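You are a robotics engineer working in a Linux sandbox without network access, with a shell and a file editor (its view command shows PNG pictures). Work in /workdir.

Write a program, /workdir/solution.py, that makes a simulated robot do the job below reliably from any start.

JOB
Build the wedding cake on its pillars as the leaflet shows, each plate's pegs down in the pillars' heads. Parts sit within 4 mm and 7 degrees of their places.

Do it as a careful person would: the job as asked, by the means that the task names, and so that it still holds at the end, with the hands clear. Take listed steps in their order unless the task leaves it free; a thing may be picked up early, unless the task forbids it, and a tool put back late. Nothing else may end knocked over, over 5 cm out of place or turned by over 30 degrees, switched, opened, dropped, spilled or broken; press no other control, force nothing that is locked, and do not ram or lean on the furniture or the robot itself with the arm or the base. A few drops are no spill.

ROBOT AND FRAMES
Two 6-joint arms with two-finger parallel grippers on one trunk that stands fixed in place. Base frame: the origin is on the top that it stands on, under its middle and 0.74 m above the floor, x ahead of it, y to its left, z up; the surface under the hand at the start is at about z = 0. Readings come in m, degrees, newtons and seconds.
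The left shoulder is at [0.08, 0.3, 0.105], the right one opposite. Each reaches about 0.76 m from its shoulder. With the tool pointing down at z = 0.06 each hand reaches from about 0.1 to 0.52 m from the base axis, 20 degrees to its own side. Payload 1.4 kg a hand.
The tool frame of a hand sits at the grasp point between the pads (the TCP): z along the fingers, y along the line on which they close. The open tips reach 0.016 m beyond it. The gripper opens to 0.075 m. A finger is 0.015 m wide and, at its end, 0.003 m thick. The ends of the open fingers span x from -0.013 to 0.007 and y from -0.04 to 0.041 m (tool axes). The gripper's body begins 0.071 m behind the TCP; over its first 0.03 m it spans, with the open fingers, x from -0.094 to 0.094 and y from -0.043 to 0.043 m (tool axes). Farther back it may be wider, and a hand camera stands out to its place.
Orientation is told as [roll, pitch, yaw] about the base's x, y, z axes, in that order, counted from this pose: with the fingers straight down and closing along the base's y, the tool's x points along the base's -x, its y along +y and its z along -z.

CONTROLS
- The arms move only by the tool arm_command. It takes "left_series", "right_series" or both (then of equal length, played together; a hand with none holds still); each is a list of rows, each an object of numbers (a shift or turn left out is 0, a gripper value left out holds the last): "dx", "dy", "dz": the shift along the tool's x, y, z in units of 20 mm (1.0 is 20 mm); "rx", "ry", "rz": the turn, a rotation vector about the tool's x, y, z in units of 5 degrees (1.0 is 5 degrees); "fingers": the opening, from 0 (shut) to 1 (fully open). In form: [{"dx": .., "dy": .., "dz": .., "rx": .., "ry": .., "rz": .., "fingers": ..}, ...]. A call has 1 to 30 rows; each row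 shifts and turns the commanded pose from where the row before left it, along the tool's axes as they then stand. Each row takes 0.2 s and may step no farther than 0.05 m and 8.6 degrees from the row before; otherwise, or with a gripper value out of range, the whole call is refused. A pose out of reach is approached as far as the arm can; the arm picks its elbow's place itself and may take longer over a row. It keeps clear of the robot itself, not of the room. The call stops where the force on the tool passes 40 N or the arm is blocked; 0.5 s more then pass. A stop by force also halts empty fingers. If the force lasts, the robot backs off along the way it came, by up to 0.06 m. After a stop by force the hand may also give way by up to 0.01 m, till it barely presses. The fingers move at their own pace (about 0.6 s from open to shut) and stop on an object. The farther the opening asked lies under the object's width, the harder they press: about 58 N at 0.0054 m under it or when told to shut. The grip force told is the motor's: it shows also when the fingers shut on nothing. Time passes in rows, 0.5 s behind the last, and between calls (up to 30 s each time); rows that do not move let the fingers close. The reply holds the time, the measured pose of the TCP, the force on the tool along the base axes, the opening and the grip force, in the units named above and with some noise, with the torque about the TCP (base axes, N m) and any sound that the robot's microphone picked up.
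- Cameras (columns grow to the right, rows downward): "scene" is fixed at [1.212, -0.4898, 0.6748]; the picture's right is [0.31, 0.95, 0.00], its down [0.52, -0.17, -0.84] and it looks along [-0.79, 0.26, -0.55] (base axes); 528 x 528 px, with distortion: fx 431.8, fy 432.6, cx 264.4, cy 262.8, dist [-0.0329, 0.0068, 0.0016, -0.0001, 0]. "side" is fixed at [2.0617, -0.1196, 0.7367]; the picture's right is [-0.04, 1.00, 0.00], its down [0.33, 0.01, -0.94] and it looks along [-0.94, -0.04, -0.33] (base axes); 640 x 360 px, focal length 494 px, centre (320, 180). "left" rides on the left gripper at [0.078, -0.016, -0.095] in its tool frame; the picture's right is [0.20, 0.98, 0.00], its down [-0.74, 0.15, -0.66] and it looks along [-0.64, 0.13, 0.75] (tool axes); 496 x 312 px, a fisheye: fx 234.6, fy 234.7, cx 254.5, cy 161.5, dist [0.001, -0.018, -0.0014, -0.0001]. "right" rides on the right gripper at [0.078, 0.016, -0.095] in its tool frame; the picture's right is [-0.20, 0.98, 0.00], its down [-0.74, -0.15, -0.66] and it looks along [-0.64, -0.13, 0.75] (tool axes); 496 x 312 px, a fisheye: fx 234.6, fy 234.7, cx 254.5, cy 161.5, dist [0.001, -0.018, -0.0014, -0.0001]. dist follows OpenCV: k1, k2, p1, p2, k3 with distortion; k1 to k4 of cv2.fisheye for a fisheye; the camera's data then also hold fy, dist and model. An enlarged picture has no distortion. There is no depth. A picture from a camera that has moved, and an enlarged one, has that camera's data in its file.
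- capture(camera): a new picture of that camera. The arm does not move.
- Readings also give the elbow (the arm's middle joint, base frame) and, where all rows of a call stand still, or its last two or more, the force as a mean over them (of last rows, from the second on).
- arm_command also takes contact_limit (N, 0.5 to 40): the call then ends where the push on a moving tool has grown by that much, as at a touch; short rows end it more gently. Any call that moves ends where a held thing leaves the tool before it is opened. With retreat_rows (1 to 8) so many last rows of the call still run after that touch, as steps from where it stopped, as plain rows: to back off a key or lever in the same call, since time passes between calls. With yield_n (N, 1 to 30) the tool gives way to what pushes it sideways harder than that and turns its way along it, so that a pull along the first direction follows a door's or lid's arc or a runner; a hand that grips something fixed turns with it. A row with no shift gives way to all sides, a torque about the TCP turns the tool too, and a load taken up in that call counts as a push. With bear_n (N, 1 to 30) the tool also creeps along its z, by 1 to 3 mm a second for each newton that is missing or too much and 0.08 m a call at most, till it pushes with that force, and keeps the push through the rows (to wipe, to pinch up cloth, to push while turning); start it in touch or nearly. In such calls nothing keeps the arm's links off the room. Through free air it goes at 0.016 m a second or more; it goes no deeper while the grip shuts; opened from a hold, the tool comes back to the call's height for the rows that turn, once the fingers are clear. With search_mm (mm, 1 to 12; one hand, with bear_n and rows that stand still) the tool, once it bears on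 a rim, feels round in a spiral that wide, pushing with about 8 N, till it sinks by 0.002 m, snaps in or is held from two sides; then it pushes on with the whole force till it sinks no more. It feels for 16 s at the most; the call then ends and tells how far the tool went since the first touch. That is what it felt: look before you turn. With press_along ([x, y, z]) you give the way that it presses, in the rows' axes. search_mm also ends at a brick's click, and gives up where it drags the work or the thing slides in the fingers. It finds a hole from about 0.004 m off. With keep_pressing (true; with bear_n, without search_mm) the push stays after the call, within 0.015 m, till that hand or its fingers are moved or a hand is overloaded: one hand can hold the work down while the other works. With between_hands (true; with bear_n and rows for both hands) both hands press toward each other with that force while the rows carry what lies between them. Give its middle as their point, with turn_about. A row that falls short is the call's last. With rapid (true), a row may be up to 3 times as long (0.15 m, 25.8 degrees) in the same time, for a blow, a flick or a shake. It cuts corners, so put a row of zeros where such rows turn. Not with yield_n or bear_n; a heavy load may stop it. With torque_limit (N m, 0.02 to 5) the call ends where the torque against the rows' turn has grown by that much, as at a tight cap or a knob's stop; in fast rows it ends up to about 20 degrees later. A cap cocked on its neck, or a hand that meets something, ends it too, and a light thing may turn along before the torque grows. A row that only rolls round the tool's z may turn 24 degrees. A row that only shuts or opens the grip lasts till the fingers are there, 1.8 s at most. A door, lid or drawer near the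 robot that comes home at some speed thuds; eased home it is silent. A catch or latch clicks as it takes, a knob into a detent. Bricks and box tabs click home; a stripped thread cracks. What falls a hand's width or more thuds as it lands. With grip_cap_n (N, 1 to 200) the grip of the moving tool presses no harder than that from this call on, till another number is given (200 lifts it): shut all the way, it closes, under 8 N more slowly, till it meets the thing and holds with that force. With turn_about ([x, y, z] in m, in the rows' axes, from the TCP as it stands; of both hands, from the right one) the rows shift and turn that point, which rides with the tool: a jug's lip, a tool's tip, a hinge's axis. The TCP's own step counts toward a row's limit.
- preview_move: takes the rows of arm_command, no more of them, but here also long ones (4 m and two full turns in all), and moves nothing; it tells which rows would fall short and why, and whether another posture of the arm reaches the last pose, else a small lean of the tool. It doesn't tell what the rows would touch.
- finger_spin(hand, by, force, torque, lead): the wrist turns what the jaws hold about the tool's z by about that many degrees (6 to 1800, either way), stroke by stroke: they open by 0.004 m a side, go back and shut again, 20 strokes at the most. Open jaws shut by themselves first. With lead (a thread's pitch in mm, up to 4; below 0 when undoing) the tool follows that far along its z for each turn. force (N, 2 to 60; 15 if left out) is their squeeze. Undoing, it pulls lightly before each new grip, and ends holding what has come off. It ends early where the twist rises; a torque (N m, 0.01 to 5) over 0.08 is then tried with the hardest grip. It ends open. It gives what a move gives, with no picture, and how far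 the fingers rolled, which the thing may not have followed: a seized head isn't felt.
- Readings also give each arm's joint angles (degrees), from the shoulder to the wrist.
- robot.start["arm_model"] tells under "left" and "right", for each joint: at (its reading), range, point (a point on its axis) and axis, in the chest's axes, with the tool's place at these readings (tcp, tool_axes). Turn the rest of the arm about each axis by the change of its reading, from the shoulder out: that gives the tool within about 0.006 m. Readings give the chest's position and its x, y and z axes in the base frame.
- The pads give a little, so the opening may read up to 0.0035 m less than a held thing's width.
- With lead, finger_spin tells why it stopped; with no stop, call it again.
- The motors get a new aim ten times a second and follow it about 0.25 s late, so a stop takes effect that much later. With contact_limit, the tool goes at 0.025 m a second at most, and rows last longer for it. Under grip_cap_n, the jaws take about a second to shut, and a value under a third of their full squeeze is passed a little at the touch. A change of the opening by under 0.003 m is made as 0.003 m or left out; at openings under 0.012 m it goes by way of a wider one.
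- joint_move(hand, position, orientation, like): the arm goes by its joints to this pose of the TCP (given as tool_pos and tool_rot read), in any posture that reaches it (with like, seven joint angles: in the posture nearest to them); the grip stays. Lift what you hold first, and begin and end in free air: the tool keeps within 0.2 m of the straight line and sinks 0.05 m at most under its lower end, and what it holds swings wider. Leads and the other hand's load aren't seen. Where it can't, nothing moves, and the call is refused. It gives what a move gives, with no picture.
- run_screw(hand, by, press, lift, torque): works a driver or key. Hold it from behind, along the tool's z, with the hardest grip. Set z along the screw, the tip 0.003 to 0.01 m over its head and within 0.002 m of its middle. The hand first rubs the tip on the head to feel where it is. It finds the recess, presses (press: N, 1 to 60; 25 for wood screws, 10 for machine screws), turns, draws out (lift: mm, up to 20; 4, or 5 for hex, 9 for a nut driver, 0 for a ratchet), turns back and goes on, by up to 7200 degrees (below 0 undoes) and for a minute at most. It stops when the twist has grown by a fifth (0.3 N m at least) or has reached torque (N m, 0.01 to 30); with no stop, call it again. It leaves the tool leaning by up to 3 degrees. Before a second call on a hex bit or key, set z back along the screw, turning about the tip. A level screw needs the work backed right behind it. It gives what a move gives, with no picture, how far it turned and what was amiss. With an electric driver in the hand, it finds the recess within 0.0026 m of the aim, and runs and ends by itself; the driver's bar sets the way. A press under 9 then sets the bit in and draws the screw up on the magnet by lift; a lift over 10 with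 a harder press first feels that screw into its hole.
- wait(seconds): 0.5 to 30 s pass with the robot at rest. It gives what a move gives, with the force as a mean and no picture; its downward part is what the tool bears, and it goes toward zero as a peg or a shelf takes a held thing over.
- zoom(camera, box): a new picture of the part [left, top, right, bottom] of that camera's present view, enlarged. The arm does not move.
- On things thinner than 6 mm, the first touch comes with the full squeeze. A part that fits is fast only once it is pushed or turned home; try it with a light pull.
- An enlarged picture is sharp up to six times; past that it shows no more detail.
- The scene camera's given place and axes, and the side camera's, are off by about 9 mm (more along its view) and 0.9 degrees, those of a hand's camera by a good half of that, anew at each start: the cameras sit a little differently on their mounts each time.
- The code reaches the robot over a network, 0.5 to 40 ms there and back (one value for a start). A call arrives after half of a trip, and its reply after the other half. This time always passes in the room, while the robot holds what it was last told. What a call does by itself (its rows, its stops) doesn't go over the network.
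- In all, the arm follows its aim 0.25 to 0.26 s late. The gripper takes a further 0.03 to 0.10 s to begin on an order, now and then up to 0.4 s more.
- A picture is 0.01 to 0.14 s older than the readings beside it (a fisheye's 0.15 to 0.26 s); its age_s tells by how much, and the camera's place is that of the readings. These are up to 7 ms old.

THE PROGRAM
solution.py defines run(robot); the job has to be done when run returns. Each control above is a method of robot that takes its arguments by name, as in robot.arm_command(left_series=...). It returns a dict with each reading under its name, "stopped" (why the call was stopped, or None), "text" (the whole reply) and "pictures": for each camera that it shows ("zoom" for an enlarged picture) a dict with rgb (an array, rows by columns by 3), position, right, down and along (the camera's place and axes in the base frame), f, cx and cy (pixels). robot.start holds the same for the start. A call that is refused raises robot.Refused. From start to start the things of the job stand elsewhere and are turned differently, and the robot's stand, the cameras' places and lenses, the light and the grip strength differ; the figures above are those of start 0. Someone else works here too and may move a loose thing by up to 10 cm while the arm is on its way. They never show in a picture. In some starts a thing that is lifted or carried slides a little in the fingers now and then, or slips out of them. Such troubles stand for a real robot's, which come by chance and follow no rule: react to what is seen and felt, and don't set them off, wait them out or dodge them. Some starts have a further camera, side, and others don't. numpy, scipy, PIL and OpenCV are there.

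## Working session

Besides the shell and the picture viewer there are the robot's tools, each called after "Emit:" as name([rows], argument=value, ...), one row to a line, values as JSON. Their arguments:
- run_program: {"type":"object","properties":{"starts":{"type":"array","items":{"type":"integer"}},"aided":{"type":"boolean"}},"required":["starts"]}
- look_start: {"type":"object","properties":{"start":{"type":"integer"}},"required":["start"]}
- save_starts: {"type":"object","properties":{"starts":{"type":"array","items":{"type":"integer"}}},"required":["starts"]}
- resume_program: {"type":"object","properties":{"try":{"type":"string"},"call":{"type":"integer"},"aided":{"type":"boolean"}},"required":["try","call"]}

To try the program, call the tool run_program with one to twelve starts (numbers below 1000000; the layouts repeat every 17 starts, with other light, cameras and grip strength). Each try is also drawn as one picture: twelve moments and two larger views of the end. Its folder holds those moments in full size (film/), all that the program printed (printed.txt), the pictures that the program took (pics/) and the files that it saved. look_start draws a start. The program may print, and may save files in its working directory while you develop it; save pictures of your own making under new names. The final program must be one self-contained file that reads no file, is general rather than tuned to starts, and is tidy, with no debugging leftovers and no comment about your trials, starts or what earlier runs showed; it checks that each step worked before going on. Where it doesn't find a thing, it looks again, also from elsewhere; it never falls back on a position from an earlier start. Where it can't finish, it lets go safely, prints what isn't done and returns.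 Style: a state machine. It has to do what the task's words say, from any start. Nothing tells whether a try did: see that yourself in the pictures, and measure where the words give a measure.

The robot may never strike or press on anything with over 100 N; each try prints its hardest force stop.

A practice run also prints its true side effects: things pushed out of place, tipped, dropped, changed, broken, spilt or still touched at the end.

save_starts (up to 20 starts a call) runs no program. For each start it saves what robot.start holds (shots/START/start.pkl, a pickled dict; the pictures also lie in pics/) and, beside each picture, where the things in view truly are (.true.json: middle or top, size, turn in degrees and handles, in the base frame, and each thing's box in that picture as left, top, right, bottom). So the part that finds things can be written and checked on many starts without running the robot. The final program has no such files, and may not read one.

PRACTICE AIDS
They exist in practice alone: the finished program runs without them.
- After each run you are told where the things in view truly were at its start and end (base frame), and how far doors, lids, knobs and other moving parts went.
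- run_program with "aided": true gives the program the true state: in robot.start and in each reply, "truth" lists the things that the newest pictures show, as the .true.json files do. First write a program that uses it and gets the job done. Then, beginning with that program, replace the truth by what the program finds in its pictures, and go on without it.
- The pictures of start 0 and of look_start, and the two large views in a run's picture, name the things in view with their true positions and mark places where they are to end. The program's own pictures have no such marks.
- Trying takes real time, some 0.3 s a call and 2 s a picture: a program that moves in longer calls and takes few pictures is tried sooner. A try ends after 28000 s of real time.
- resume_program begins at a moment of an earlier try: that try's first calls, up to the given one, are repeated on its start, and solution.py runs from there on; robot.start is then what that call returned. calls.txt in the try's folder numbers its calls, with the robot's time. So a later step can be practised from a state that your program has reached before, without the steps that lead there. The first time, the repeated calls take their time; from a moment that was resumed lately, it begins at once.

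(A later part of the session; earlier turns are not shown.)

```bash
cd /workdir; cat src/d_vision.py src/e_arm.py
```

```text
# ---------------------------------------------------------------- finding shapes in pictures

class View:
    """An enlarged picture, its camera's pose, and the solids that may stand before a thing in it."""

    def __init__(self, picture, pose):
        self.image = picture["rgb"].astype(np.float32)
        self.focal = picture["f"]
        self.centre = np.array([picture["cx"], picture["cy"]]) - 0.5
        self.pose = pose
        self.arms, self.solids = [], []

    def local(self, points):
        return (points - origin(self.pose)) @ self.pose[:3, :3]

    def project(self, points):
        local = self.local(points)
        return self.centre + self.focal * local[..., :2] / np.maximum(local[..., 2:], 1 * MM)

    def pixel_size(self, point):
        return norm(self.local(point)) / self.focal

    def inside(self, pixels):
        return ((pixels > 3) & (pixels < np.array(self.image.shape[1::-1]) - 4)).all(-1)

    def trace(self, edges, pose):
        """Where the edge samples fall in the picture, and their unit normals there."""
        pixels, along, across = (self.project(apply(pose, edges.points + 1e-4 * step))
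                                 for step in (0, edges.tangents, edges.normals))
        normals = unit((along - pixels)[..., ::-1] * [1, -1])
        return pixels, normals * np.sign((normals * (across - pixels)).sum(-1, keepdims=True))

    def visible(self, shape, pose):
        """The shape's edge samples that lie in the picture with nothing in front of them."""
        edges = shape(origin(inv(pose) @ self.pose))
        points = apply(pose, edges.points)
        keep = self.inside(self.project(points)) & (self.local(points)[:, 2] > 20 * MM)
        for solid in self.solids:
            keep &= ~solid.hides(points, origin(self.pose))
        return Edges(*(part[keep] for part in edges))

    def slopes(self, sigma):
        smooth = cv2.GaussianBlur(self.image, (0, 0), sigma)
        return [cv2.Sobel(smooth, -1, *order) * (sigma / 8) for order in ((1, 0), (0, 1))]

    def nearest_edges(self, pixels, normals, colours, reach):
        """Searches along each normal; gives the offset of the best edge and its contrast."""
        steps = np.arange(-reach - 3, reach + 3.01, 0.5)
        lines = pixels[:, None] + steps[:, None] * normals[:, None]
        aside = (normals[:, ::-1] * [1, -1])[:, None]
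        profile = sum(cv2.remap(self.image, (lines + k * aside).astype(np.float32), None, cv2.INTER_LINEAR,
                                borderMode=cv2.BORDER_REPLICATE) for k in (-1, 0, 1)) / 3
        slope = contrast(2 * gaussian_filter1d(profile, 1.6, axis=1, order=1), colours[:, None])[:, 5:-5]
        left, mid, right, steps = slope[:, :-2], slope[:, 1:-1], slope[:, 2:], steps[6:-6]
        merit = np.where((mid >= left) & (mid > right), mid * np.exp(-0.8 * (steps / reach) ** 2), -1)
        best = np.arange(len(merit)), merit.argmax(1)
        bend = np.minimum(left[best] - 2 * mid[best] + right[best], -1e-6)
        return steps[best[1]] + np.clip(0.25 * (left[best] - right[best]) / bend, -0.5, 0.5), merit[best]


def contrast(gradient, colours):
    return np.where(colours.any(-1), (gradient * colours).sum(-1), norm(gradient) / 1.7)


def sweep(view, slopes, edges, pose, shifts):
    """Scores the edges at the pose and at each of these shifts of it."""
    if len(edges.points) < 10:
        return np.full(len(shifts), -1.0)
    edges = Edges(*(part[::len(part) // 150 + 1] for part in edges))
    normals = view.trace(edges, pose)[1].astype(np.float32)
    pixels = view.project(apply(pose, edges.points) + shifts[:, None]).astype(np.float32)
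    gx, gy = (cv2.remap(slope, pixels, None, cv2.INTER_LINEAR) for slope in slopes)
    nx, ny = normals[:, :1], normals[:, 1:]
    value = contrast(gx * nx + gy * ny, edges.colours.astype(np.float32)) - norm(gx * ny - gy * nx) / 1.7
    return np.tanh(value / 6).mean(1)


def search(view, edges_at, poses, shifts, step, count=1):
    """The best of the poses, each tried with each shift; those given lie well apart."""
    slopes = view.slopes(max(0.7 * step / view.pixel_size(origin(poses).mean(0)), 0.8))
    scores = np.concatenate([sweep(view, slopes, edges_at(pose), pose, shifts) for pose in poses])
    places = (origin(poses)[:, None] + shifts).reshape(-1, 3)
    best = []
    for _ in range(count):
        i = scores.argmax()
        best.append(frame(places[i], poses[i // len(shifts), :3, :3]))
        scores[norm(places - places[i]) < 3 * step] = -1
    return best


def lattice(span, step, *directions):
    """Shifts of up to `span` along the directions."""
    return grid(*[np.arange(-span, span + step / 2, step)] * len(directions)).T @ np.array(directions)


Fit = namedtuple("Fit", "pose information support count")


def fit(views, shape, pose, spread, reaches=(16, 10, 6, 4, 3, 2)):
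    """Draws the shape onto the edges in the views. `spread` tells how far each of the six freedoms of
    its frame may stray; `support` is the share of its edges in view that were found."""
    prior, stiffness = pose, np.diag(np.asarray(spread, float) ** -2)
    for reach in reaches:
        slopes, offsets, count = [np.zeros((0, 6))], [np.zeros(0)], 0
        for view in views:
            edges = view.visible(shape, pose)
            points = edges.points
            count += len(points)
            if len(points):
                pixels, normals = view.trace(edges, pose)
                offset, strength = view.nearest_edges(pixels, normals, edges.colours, reach)
                local = view.local(apply(pose, points))
                push = np.c_[normals, -(normals * local[:, :2]).sum(1) / local[:, 2]] * view.focal / local[:, 2:]
                push = push @ (inv(pose) @ view.pose)[:3, :3].T
                slopes.append(np.c_[np.cross(points, push), push][strength > 2])
                offsets.append(offset[strength > 2])
        slope, offset, step = np.concatenate(slopes), np.concatenate(offsets), np.zeros(6)
        strayed = untwist(inv(prior) @ pose)
        for scale in np.geomspace(reach / 2, reach / 5, 5):
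            weight = 1 / (1 + ((offset - slope @ step) / scale) ** 2) / (reach / 2) ** 2
            information = slope.T @ (weight[:, None] * slope)
            step = np.linalg.solve(information + stiffness, slope.T @ (weight * offset) - stiffness @ strayed)
        pose = pose @ twist(step)
    return Fit(pose, information, (np.abs(offset - slope @ step) < 0.8).sum() / max(count, 1), count)


def best_fit(view, shape, starts, spread):
    """Fits from one start after another until the match is good."""
    fits = []
    for start in starts:
        fits.append(fit([view], shape, start, spread))
        if fits[-1].support < 0.65:
            fits.append(fit([view], shape, fits[-1].pose, spread, (28, 20, 14, 10, 6, 4, 3, 2)))
        if fits[-1].support > 0.65:
            break
    return max(fits, key=lambda found: found.support)


# ---------------------------------------------------------------- calibration

Sighting = namedtuple("Sighting", "joints camera seen target of_fingers weight")


def weight_of(found, floor):
    """Turns a fit's misfit into standard deviations; `floor` is the least error of its position."""
    covariance = inv(found.information + np.eye(6)) + np.diag([0.1 * DEG] * 3 + [floor] * 3) ** 2
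    return np.linalg.cholesky(inv(covariance)).T


class Calibration:
    """The errors of an arm's readings: of its camera's mount, its foot, and its joints' zeros and sag."""

    MOUNT, FOOT, OFFSET, SAG = (slice(6 * i, 6 * i + 6) for i in range(4))
    SPREAD = np.r_[[0.008] * 3, [0.004] * 3, [0.015] * 6, [0.04] * 6, 1e-6, 0.001, 0.001, 0.005, 0.007, 1e-6]

    def __init__(self, kinematics):
        self.kinematics = kinematics
        self.errors = np.zeros(24)
        self.sightings = []

    @property
    def base(self):
        return frame(self.kinematics.foot) @ twist(self.errors[self.FOOT]) @ frame(-self.kinematics.foot)

    def bend(self, q):
        return self.errors[self.OFFSET] + self.errors[self.SAG] * self.kinematics.gravity(q)

    def tool(self, q):
        """The true poses of the tool at these joint readings."""
        return self.base @ self.kinematics.forward(q + self.bend(q))

    def joints(self, pose):
        """The joint readings at which the tool truly has these poses; NaN where it is out of reach."""
        q = self.kinematics.inverse(inv(self.base) @ pose)
        known = np.nan_to_num(q)
        return q - self.bend(known - self.bend(known))

    def spheres(self, q):
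        centres, radii = self.kinematics.spheres(q + self.bend(q))
        return apply(self.base, centres), radii

    def camera(self, stated, q):
        return self.tool(q) @ inv(self.kinematics.forward(q)) @ stated @ twist(self.errors[self.MOUNT])

    def add(self, view, found, target=None):
        """Notes how a thing with a known pose, or else the hand's own fingers, appeared in a view."""
        fingers = target is None
        self.sightings.append(Sighting(view.joints, view.stated, inv(view.pose) @ found.pose,
                                       np.eye(4) if fingers else target, fingers,
                                       weight_of(found, 0.1 * MM if fingers else 0.5 * MM)))
        noted = Sighting(*map(np.array, zip(*self.sightings)))

        def misfits(errors):
            self.errors = errors
            targets = np.where(noted.of_fingers[:, None, None], self.tool(noted.joints), noted.target)
            misses = untwist(inv(self.camera(noted.camera, noted.joints) @ noted.seen) @ targets)
            return np.r_[(noted.weight @ misses[..., None]).ravel(), errors / self.SPREAD]

        self.errors = least_squares(misfits, self.errors, loss="soft_l1", f_scale=2, ftol=1e-4, x_scale=self.SPREAD).x


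# ---------------------------------------------------------------- moving an arm

class Link:
    """Calls the robot and keeps its latest readings."""

    def __init__(self, robot):
        self.robot, self.reply = robot, robot.start

    def call(self, control, **arguments):
        try:
            self.reply = {**self.reply, **getattr(self.robot, control)(**arguments)}
        except self.robot.Refused as refusal:
            raise Trouble(f"{control} was refused: {refusal}") from None
        return self.reply


class Arm:
    """Moves one arm. The poses given to it are true ones; it keeps track of the commanded pose."""

    def __init__(self, link, side):
        start = link.robot.start
        self.link, self.side = link, side
        self.kinematics = Kinematics(start["arm_model"][side], np.array(start["chest position"]))
        self.calibration = Calibration(self.kinematics)
        self.command, self.wide = self.reading, FULL_OPENING
        self.mount = inv(self.reading) @ stated_pose(start["pictures"][side])

    @property
    def reading(self):
        angles = Rotation.from_euler("xyz", self.link.reply[self.side + "_tool_rot"], degrees=True)
        return frame(self.link.reply[self.side + "_tool_pos"], angles.as_matrix()) @ turn(Y, np.pi)

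    @property
    def joints(self):
        return self.kinematics.inverse(self.reading)

    @property
    def pose(self):
        return self.calibration.tool(self.joints)

    @property
    def opening(self):
        return self.link.reply[self.side + "_grip_width"]

    def holds(self, width):
        return max(width - 6 * MM, 2.5 * MM) < self.opening < width + 4 * MM

    def hand_solids(self):
        pose = self.pose
        return [solid.moved(pose) for solid in finger_solids(self.opening) + [RAIL]]

    def solids(self):
        return self.hand_solids() + [Balls(*self.calibration.spheres(self.joints)), self.kinematics.turret]

    def slack(self, poses):
        return self.kinematics.slack(self.calibration.joints(poses))

    def reading_for(self, pose):
        if self.slack(pose) < -3 * DEG:
            raise Trouble(f"a pose is out of the {self.side} arm's reach")
        return self.kinematics.forward(self.calibration.joints(pose))

    def play(self, commands, opening=None, **options):
        """Runs through commanded poses, one row each."""
        for first in range(0, len(commands), 30):
            rows = []
            for pose in commands[first:first + 30]:
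                step = untwist(inv(self.command) @ pose)
                values = np.r_[step[:3] / (5 * DEG), step[3:] / (20 * MM)]
                rows.append(dict(zip(("rx", "ry", "rz", "dx", "dy", "dz"), map(float, values))))
                self.command = pose
            if opening is not None:
                rows[0]["fingers"] = float(min(opening / FULL_OPENING, 1))
                self.wide = opening or self.wide
            reply = self.link.call("arm_command", **{self.side + "_series": rows}, **options)
            if reply["stopped"] or "out of reach" in reply["text"]:
                self.link.call("wait", seconds=0.5)
                self.command = self.reading
                raise Trouble(f"the {self.side} arm stopped: {reply['stopped'] or 'out of reach'}")

    def rest(self, rows=1, opening=None, **options):
        self.play([self.command] * rows, opening, **options)

    def line(self, command, pace, **options):
        """Goes straight to a commanded pose, by at most `pace` metres a row."""
        step = untwist(inv(self.command) @ command)
        count = rows_for(step[None], pace)
        self.play([self.command @ twist(step * (i + 1) / count) for i in range(count)], **options)

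    def swing(self, stops, pace, **options):
        """Goes through sets of joint angles, with all joints turning evenly between them."""
        commands = []
        for start, end in zip([self.kinematics.inverse(self.command), *stops], stops):
            path = self.kinematics.forward(np.linspace(start, end, 41))
            count = rows_for(untwist(inv(path[:-1]) @ path[1:]), pace)
            commands += list(self.kinematics.forward(np.linspace(start, end, count + 1)[1:]))
        self.play(commands, **options)

    def shift(self, pose, pace=10 * MM, **options):
        """Goes straight to a pose, keeping the command's lead over the joints' friction."""
        self.line(self.command @ inv(self.reading) @ self.reading_for(pose), pace, **options)

    def settle(self, pose, tries=4, tolerance=0.6 * MM):
        """Trims the command until the tool rests at the pose."""
        wanted = self.reading_for(pose)
        for _ in range(tries):
            miss = untwist(inv(self.reading) @ wanted)
            if norm(miss[3:]) < tolerance and norm(miss[:3]) < 0.7 * DEG:
                break
            self.line(self.command @ twist(miss * np.repeat([0.7, 0.9], 3)), 10 * MM)

    def approach(self, poses):
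        """Goes through the poses, trimming at each, and comes to rest at the last."""
        for pose in poses:
            self.shift(pose, 8 * MM)
            self.settle(pose, tries=1)
        self.settle(poses[-1], tries=2)

    def lower(self, poses):
        """Lets a load down through the poses, and stops before it would be pressed on anything."""
        for pose in poses:
            self.shift(pose, 5 * MM)
            if origin(self.pose)[2] - origin(pose)[2] > 4.5 * MM:
                raise Trouble("the peg does not go in")
            self.settle(pose, tries=1)

    def land(self, pose):
        """Feels for the table, glides just above it so as not to jam, and sets the fingertip down at the pose."""
        hovering = self.command
        self.shift(raised(self.pose, -10 * MM), 3 * MM)
        pose = raised(pose, origin(self.pose)[2] - origin(pose)[2])
        self.line(hovering, 5 * MM)
        self.approach(raised(backed(pose, np.array([20, 12, 4]) * MM), 2.5 * MM))
        self.shift(raised(pose, -2.5 * MM), 3 * MM)
        self.shift(frame((origin(pose) - origin(self.pose)) * [1, 1, 0]) @ self.pose, 3 * MM)

    def relax(self):
        """Stops bearing a load that rests on something."""
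        self.line(self.reading, 3 * MM)


def rows_for(steps, pace):
    most = max(norm(steps[:, 3:]).max() / pace, norm(steps[:, :3]).max() / min(5 * pace, 7 * DEG))
    return int(len(steps) * most) + 1
```

```bash
cd /workdir; cat src/f_eyes.py src/g_world.py src/h_pilot.py
```

```text
# ---------------------------------------------------------------- taking pictures

def stated_pose(picture):
    axes = Rotation.from_matrix(np.array([picture["right"], picture["down"], picture["along"]]).T)
    return frame(picture["position"], axes.as_matrix())


class Eyes:
    """Takes enlarged pictures with a hand's camera or, where no arm is given, with the scene camera."""

    def __init__(self, link, arms):
        self.link, self.arms = link, arms
        self.lenses = link.robot.start["pictures"]
        self.scene = stated_pose(self.lenses["scene"])

    def pose(self, arm):
        return arm.calibration.camera(arm.reading @ arm.mount, arm.joints) if arm else self.scene

    def box(self, lens, middle, radius):
        """The part of a camera's whole picture that shows a ball, given in the camera's frame."""
        sideways = np.linalg.svd(middle[None])[2][1:]
        rays = middle + radius * radial(np.arange(12) * np.pi / 6)[:, :2] @ sideways
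        angles = np.arctan2(norm(rays[:, :2]), rays[:, 2])
        spans = angles if lens.get("model") == "fisheye" else np.tan(np.minimum(angles, 1.4))
        pixels = [lens["cx"], lens["cy"]] + lens["f"] * unit(rays[:, :2]) * spans[:, None]
        size = np.array(lens["rgb"].shape[1::-1])
        low = np.clip(pixels.min(0), 0, size - 24)
        return [int(v) for v in (*low, *np.clip(pixels.max(0), low + 24, size))]

    def look(self, arm, centre, radius):
        camera = arm.side if arm else "scene"
        box = self.box(self.lenses[camera], origin(inv(self.pose(arm)) @ frame(centre)), radius)
        picture = self.link.call("zoom", camera=camera, box=box)["pictures"]["zoom"]
        stated = stated_pose(picture)
        if arm:
            view = View(picture, arm.calibration.camera(stated, arm.joints))
            view.stated, view.joints = stated, arm.joints
        else:
            view = View(picture, self.scene @ inv(stated_pose(self.lenses["scene"])) @ stated)
        for other in self.arms:
            view.arms += [solid.grown(0.7 * MM) for solid in other.hand_solids()] if other is arm else other.solids()
        view.solids = view.arms
        return view


# ---------------------------------------------------------------- what is where

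class Thing:
    """A thing of the job. It stands on the table or goes along with its carrier, a thing or an arm."""

    def __init__(self, kind, carrier=None, local=None):
        self.kind, self.carrier, self.local = kind, carrier, local

    @property
    def pose(self):
        return self.local if self.carrier is None else self.carrier.pose @ self.local

    @property
    def middle(self):
        return origin(self.pose @ frame(self.kind.middle))

    @property
    def root(self):
        return self.carrier.root if isinstance(self.carrier, Thing) else self

    def put(self, pose, carrier=None):
        self.carrier, self.local = carrier, pose if carrier is None else inv(carrier.pose) @ pose

    def lose(self):
        self.carrier = self.local = None

    def solids(self):
        pose = self.pose
        return [solid.moved(pose) for solid in self.kind.body]


def lying(view, pose):
    """The pose moved along the line of sight until it is on the table."""
    eye, at = origin(view.pose), origin(pose)
    return standing(eye + (at - eye) * eye[2] / (eye[2] - at[2]), yaw_of(pose))


def alike(thing, pose, other):
    """Of the poses in which a thing looks as it does in this one, the nearest to the other."""
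    askew = yaw_of(other) - yaw_of(pose)
    return pose @ turn(Z, askew - wrap(askew, thing.kind.symmetry))


FIRM = [0.005, 0.005, 0.1, 0.01, 0.01, 0.002]       # how far a fit may stray for a thing that stands
LOOSE = [0.05, 0.05, 0.1, 0.02, 0.02, 0.02]         # ... and where its level is in doubt


def sure(found, support=0.45):
    return found.support > support and found.count > 12


class World:
    """Keeps the poses of all things and finds them in pictures."""

    TABLE = slab([-2, -2, -1], [2, 2, 0])
    MAST = post(50 * MM, 0, 1)
    OVERVIEW = np.array([0.4, -0.22, 0.08]), 0.4
    AREA = [[x, y, 0] for x in np.arange(0.1, 0.8, 0.2) for y in np.arange(-0.7, 0.3, 0.2)]

    def __init__(self, eyes):
        self.eyes = eyes
        self.tiers = [Thing(kind) for kind in (BOTTOM, MIDDLE, TOP)]
        blocks = [Thing(kind) for kind in (PILLAR_BLOCK, TRIMMINGS_BLOCK)]
        self.parts = [Thing(kind, block, frame(at)) for block in blocks for kind, at in block.kind.parts]
        self.leaflet = Thing(LEAFLET)
        self.standing = [self.leaflet] + self.tiers + blocks
        self.things = self.standing + self.parts
        self.ground = np.zeros((0, 2))      # points that things have stood on

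    def known(self):
        return [thing for thing in self.things if thing.root.local is not None]

    def group(self, thing):
        """The thing and all that stands on it."""
        return [thing] + [member for other in self.things if other.carrier is thing for member in self.group(other)]

    def solids(self, without=()):
        return [solid for thing in self.known() if thing not in without for solid in thing.solids()]

    def stand(self, thing, pose):
        """Puts a thing on the table. Of the turns that look alike, it gets the one nearest to its last."""
        before = self.leaflet.local if thing.local is None else thing.pose
        thing.put(standing(origin(pose) * [1, 1, 0], yaw_of(pose if before is None else alike(thing, pose, before))))
        self.ground = np.concatenate([self.ground] + [solid.rims()[:, :2] for solid in thing.solids()])

    def on_table(self, points):
        hull = ConvexHull(self.ground).equations
        return (points[..., :2] @ hull[:, :2].T + hull[:, 2]).max((-1, -2)) < 0

    def shape(self, thing):
        """The edges of a thing with all that stands on it."""
        def members(member, local):
            above = [members(other, local @ other.local) for other in self.things if other.carrier is member]
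            return sum(above, [(member.kind, local)])

        group = members(thing, np.eye(4))

        def shape(eye):
            sketch = Sketch(eye)
            for kind, local in group:
                edges = kind.edges(origin(inv(local) @ frame(eye)))
                points, keep = apply(local, edges.points), True
                for other, place in group:
                    for solid in other.body if place is not local else ():
                        keep &= ~solid.grown(-1 * MM).moved(place).hides(points, eye)
                sketch.add(points, *(np.array(edges[1:3]) @ local[:3, :3].T), edges.colours, keep)
            return sketch.edges()
        return shape

    def screened(self, view, thing):
        """The view, with all other things set to hide this one."""
        view.solids = view.arms + [solid.grown(-1 * MM) for solid in self.solids(self.group(thing))]
        return view

    def view(self, thing, arm, centre, radius):
        return self.screened(self.eyes.look(arm, centre, radius), thing)

    def unmoved(self, thing, view):
        """Whether a thing on the table shows in its place, or is too much hidden there to tell."""
        shape = self.shape(thing)
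        found = fit([self.screened(view, thing)], shape, thing.pose, FIRM, (4, 3, 2))
        off, askew = apart(lying(view, found.pose), thing.pose)
        hidden = found.count <= 0.3 * len(shape(origin(inv(thing.pose) @ view.pose)).points)
        return hidden or sure(found) and off < 7 * MM and askew < 3 * DEG

    def doubtful(self):
        """The things on the table that the scene camera does not show where they are thought to be."""
        view = self.eyes.look(None, *self.OVERVIEW)
        return [thing for thing in self.standing if thing.carrier is None
                and (thing.local is None or not self.unmoved(thing, view))]

    def measure(self, thing, arm, span, spread, pose=None, turns=(0,)):
        """Looks for the thing within `span` of where it should be; gives the view and the fit."""
        pose = thing.pose if pose is None else pose
        view = self.view(thing, arm, origin(pose @ frame(thing.kind.middle)), thing.kind.reach + span)
        shape, step = self.shape(thing), max(span / 12, 1 * MM)
        shifts = lattice(span, step, *(view.pose[:3, :2].T if arm else (X, Y)))
        starts = search(view, lambda at: view.visible(shape, at), pose @ turn(Z, np.array(turns)), shifts, step, 3)
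        return view, best_fit(view, shape, starts, spread)

    def find(self, thing, arm=None, near=None):
        """Searches all the table for a thing, or a part of it; gives the view and the fit of the best match."""
        kind, step = thing.kind, min(thing.kind.reach / 10, 20 * MM)
        centre, radius = self.OVERVIEW if near is None else (near, 0.1)
        view = self.view(thing, arm, centre, radius + kind.reach)
        if isinstance(kind, Tier):
            yaws, turns = [0 if thing.local is None else yaw_of(thing.pose)], np.arange(-60, 60, 4) * DEG
        else:
            yaws, turns = np.arange(0, 360, 15) * DEG, np.add.outer((0, 180), range(-12, 13, 3)).ravel() * DEG
        poses = np.array([standing(at, yaw) for at in (self.AREA if near is None else [near * [1, 1, 0]]) for yaw in yaws])
        places = search(view, lambda at: kind.outline(origin(inv(at) @ view.pose)), poses,
                        lattice(0.1, step, X, Y), step, count=5)
        results = []
        for place in places:
            results.append(self.measure(thing, arm, 2 * step, LOOSE, place, turns))
            if sure(results[-1][1], 0.7):
                break
        return max(results, key=lambda result: result[1].support * min(result[1].count, 60))

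    def measure_held(self, thing, arm):
        """Looks for a thing in the arm's fingers, where it may have slid or swung."""
        view, shape, tool = self.view(thing, arm, thing.middle, thing.kind.reach + 10 * MM), self.shape(thing), arm.pose
        found = fit([view], shape, thing.pose, LOOSE)
        if found.support < 0.6:
            poses = tool @ turn(Y, np.arange(-24, 25, 4) * DEG) @ inv(tool) @ thing.pose
            start = search(view, lambda at: view.visible(shape, at), poses,
                           lattice(15 * MM, 1.5 * MM, tool[:3, 0], tool[:3, 2]), 1.5 * MM)[0]
            found = max(found, fit([view], shape, start, LOOSE), key=lambda each: each.support)
        return view, found

    def level_scene_camera(self, sightings):
        """Corrects the scene camera's pose so that the tiers seen by it stand flat on the table."""
        stated = self.eyes.scene
        seen = inv(stated) @ np.array([found.pose for found in sightings])
        weights = np.array([weight_of(found, 0.5 * MM) for found in sightings])

        def misfits(values):
            x, y, yaw = values[6:].reshape(3, -1)
            misses = untwist(inv(stated @ twist(values[:6]) @ seen) @ standing(np.c_[x, y, 0 * x], yaw))
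            return np.r_[(weights @ misses[..., None]).ravel(), values[:6] / np.repeat([0.015, 0.012], 3)]

        start = np.r_[np.zeros(6), origin(stated @ seen)[:, :2].T.ravel(), yaw_of(stated @ seen)]
        self.eyes.scene = stated @ twist(least_squares(misfits, start, loss="soft_l1", x_scale=0.01).x[:6])
        return self.eyes.scene @ seen


# ---------------------------------------------------------------- finding room for an arm

class Pilot:
    """Rates an arm's poses by the room round them, and finds clear ways between them."""

    PARKED = np.radians([0, -20, 70, 65, 90, 0])
    EFFORT = np.array([2, 2, 1.5, 1, 0.7, 0.4])
    LOOSE_THINGS = slab([-2, -2, -1], [2, 2, 0.09])

    def __init__(self, world, arm, other):
        self.world, self.arm, self.other = world, arm, other
        self.whim, self.chance = 0.0, np.random.default_rng(0)      # noise on the costs varies a second try

    def load(self):
        return [thing for thing in self.world.things if thing.carrier is self.arm]

    def has_tier(self):
        return any(isinstance(thing.kind, Tier) for thing in self.load())

    def obstacles(self, without=()):
        robot = [World.MAST, self.arm.kinematics.turret] + self.other.solids()
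        return robot + self.world.solids([*without, *self.load()])

    def gaps(self, q, solids, opening):
        """The room round the arm, the fingers and their load at each set of joint angles."""
        points = [finger_points(opening)] + [solid.moved(thing.local).rims() for thing in self.load()
                                             for solid in thing.kind.body + thing.kind.feet]
        points = apply(self.arm.calibration.tool(q), np.concatenate(points))
        return np.minimum(clearance(*self.arm.calibration.spheres(q), solids), clearance(points, 0, solids))

    def rate(self, paths, opening, work=(), without=(), room=20 * MM):
        """The cost of each row of tool poses; the fingers may come close to the things in `work`."""
        q = self.arm.calibration.joints(paths)
        slack = self.arm.kinematics.slack(q).min(-1)
        costs, ok = np.full(slack.shape, np.inf), slack > 3 * DEG
        if ok.any():
            q, slack = q[ok], slack[ok]
            body = clearance(*self.arm.calibration.spheres(q), [World.TABLE] + self.obstacles(without))
            fingers = clearance(apply(paths[ok], finger_points(opening)), 0, self.obstacles([*work, *without]))
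            gap = np.minimum(body, 2 * fingers).min(-1)
            wrist = norm(q[:, 0, 4:] - [np.pi / 2, 0])
            cost = np.maximum(room / np.maximum(gap, 1e-4), 1) ** 1.5 + np.maximum(15 * DEG / slack, 1) / 2 + 0.3 * wrist
            costs[ok] = np.where(gap > 3 * MM, cost + self.whim * self.chance.random(len(cost)), np.inf)
        return costs

    def waypoints(self, start, goal):
        """Sets of joint angles above the direct way; a load keeps the tilt it would have on that way."""
        share, rise, out, nod = grid(np.linspace(0, 1, 4), (0, 0.05, 0.1, 0.17), (-0.07, 0, 0.07),
                                     (0,) if self.has_tier() else (0, 25 * DEG))
        q = start + share[:, None] * (goal - start)
        poses = self.arm.calibration.tool(q)
        nods = rot(-nod[:, None] * radial(q[:, 0] + np.pi / 2))
        q = self.arm.calibration.joints(frame(origin(poses) + rise[:, None] * Z + out[:, None] * radial(q[:, 0]),
                                              nods @ poses[:, :3, :3]))
        return q[self.arm.kinematics.slack(q) > 3 * DEG]

    def route(self, goal, opening):
        """The shortest way to the joint angles, with as much room as can be had."""
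        solids, start = [World.TABLE] + self.obstacles(), self.arm.joints
        nodes = np.r_[[start, goal], self.waypoints(start, goal)]
        gaps = self.gaps(nodes, solids, opening)
        for room in (60 * MM, 30 * MM, 12 * MM):
            lengths = cdist(nodes * self.EFFORT, nodes * self.EFFORT) + 0.1
            lengths[:, 2:][:, gaps[2:] < room] = np.inf
            needed, clear = np.minimum(gaps, room) - 4 * MM, set()
            for _ in range(120):
                before, way = dijkstra(lengths, indices=0, return_predecessors=True)[1], [1]
                if before[1] < 0:
                    break
                while way[0]:
                    way.insert(0, before[way[0]])
                for a, b in set(zip(way, way[1:])) - clear:
                    share = np.linspace(0, 1, 8 + int(8 * lengths[a, b]))
                    along = self.gaps(nodes[a] + share[:, None] * (nodes[b] - nodes[a]), solids, opening)
                    if (along < needed[a] + share ** 2 * (3 - 2 * share) * (needed[b] - needed[a])).any():
                        lengths[a, b] = np.inf
                        break
                    clear.add((a, b))
                else:
                    return list(nodes[way[1:]])
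        raise Trouble(f"there is no clear way for the {self.arm.side} arm")

    def go(self, pose, opening=None):
        self.travel(self.arm.kinematics.inverse(self.arm.reading_for(pose)), opening)

    def travel(self, goal, opening=None):
        stops = self.route(goal, max(self.arm.opening, opening or 0))
        self.arm.swing(stops, 20 * MM if self.load() else 35 * MM, opening=opening)

    def park(self):
        if np.abs(self.arm.joints - self.PARKED).max() > 5 * DEG and not self.has_tier():
            self.travel(self.PARKED)

    def withdraw(self, back):
        """Takes a hand that is close to something back, if it is empty, and up into free air."""
        arm = self.arm
        if not self.load():
            arm.rest(3, opening=arm.wide)
        if self.gaps(arm.joints, [World.TABLE] + self.obstacles(), arm.opening) < 20 * MM:
            behind = backed(arm.pose, 0 if self.load() else back)
            for pose in raised(behind, np.array([0, 0.02, 0.04, 0.06])):
                if arm.slack(pose) > 0:
                    arm.shift(pose)

    def lookouts(self, centre, count):
        """Postures, as unlike each other as can be, from which the hand's camera sees a point."""
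        ahead = centre - self.arm.kinematics.foot
        aside, tilt, roll, bearing, distance = grid(range(-50, 51, 20), (15, 35, 55, 75), range(-80, 81, 40),
                                                    (-30, 0, 30), (0.21, 0.27))
        turned = pointing(np.arctan2(ahead[1], ahead[0]) + aside * DEG, tilt * DEG, roll * DEG)
        sight = unit(np.c_[np.tan(bearing * DEG), 0 * bearing - 0.3, 0 * bearing + 1]) * distance[:, None]
        poses = frame(centre - origin(turned @ self.arm.mount @ frame(sight))) @ turned
        q = self.arm.calibration.joints(poses)
        q = q[(self.arm.kinematics.slack(q) > 8 * DEG) & (origin(poses @ self.arm.mount)[:, 2] - centre[2] > distance / 2)]
        q = q[self.gaps(q, [self.LOOSE_THINGS] + self.obstacles(), FULL_OPENING) > 50 * MM] if len(q) else q
        if not len(q):
            return []
        chosen = [q[norm(q - np.median(q, 0)).argmin()]]
        while len(chosen) < count:
            chosen.append(q[cdist(q * self.EFFORT, chosen * self.EFFORT).min(1).argmax()])
        tour = [chosen.pop(0)]
        while chosen:
            tour.append(chosen.pop(norm((chosen - tour[-1]) * self.EFFORT).argmin()))
        return tour
```

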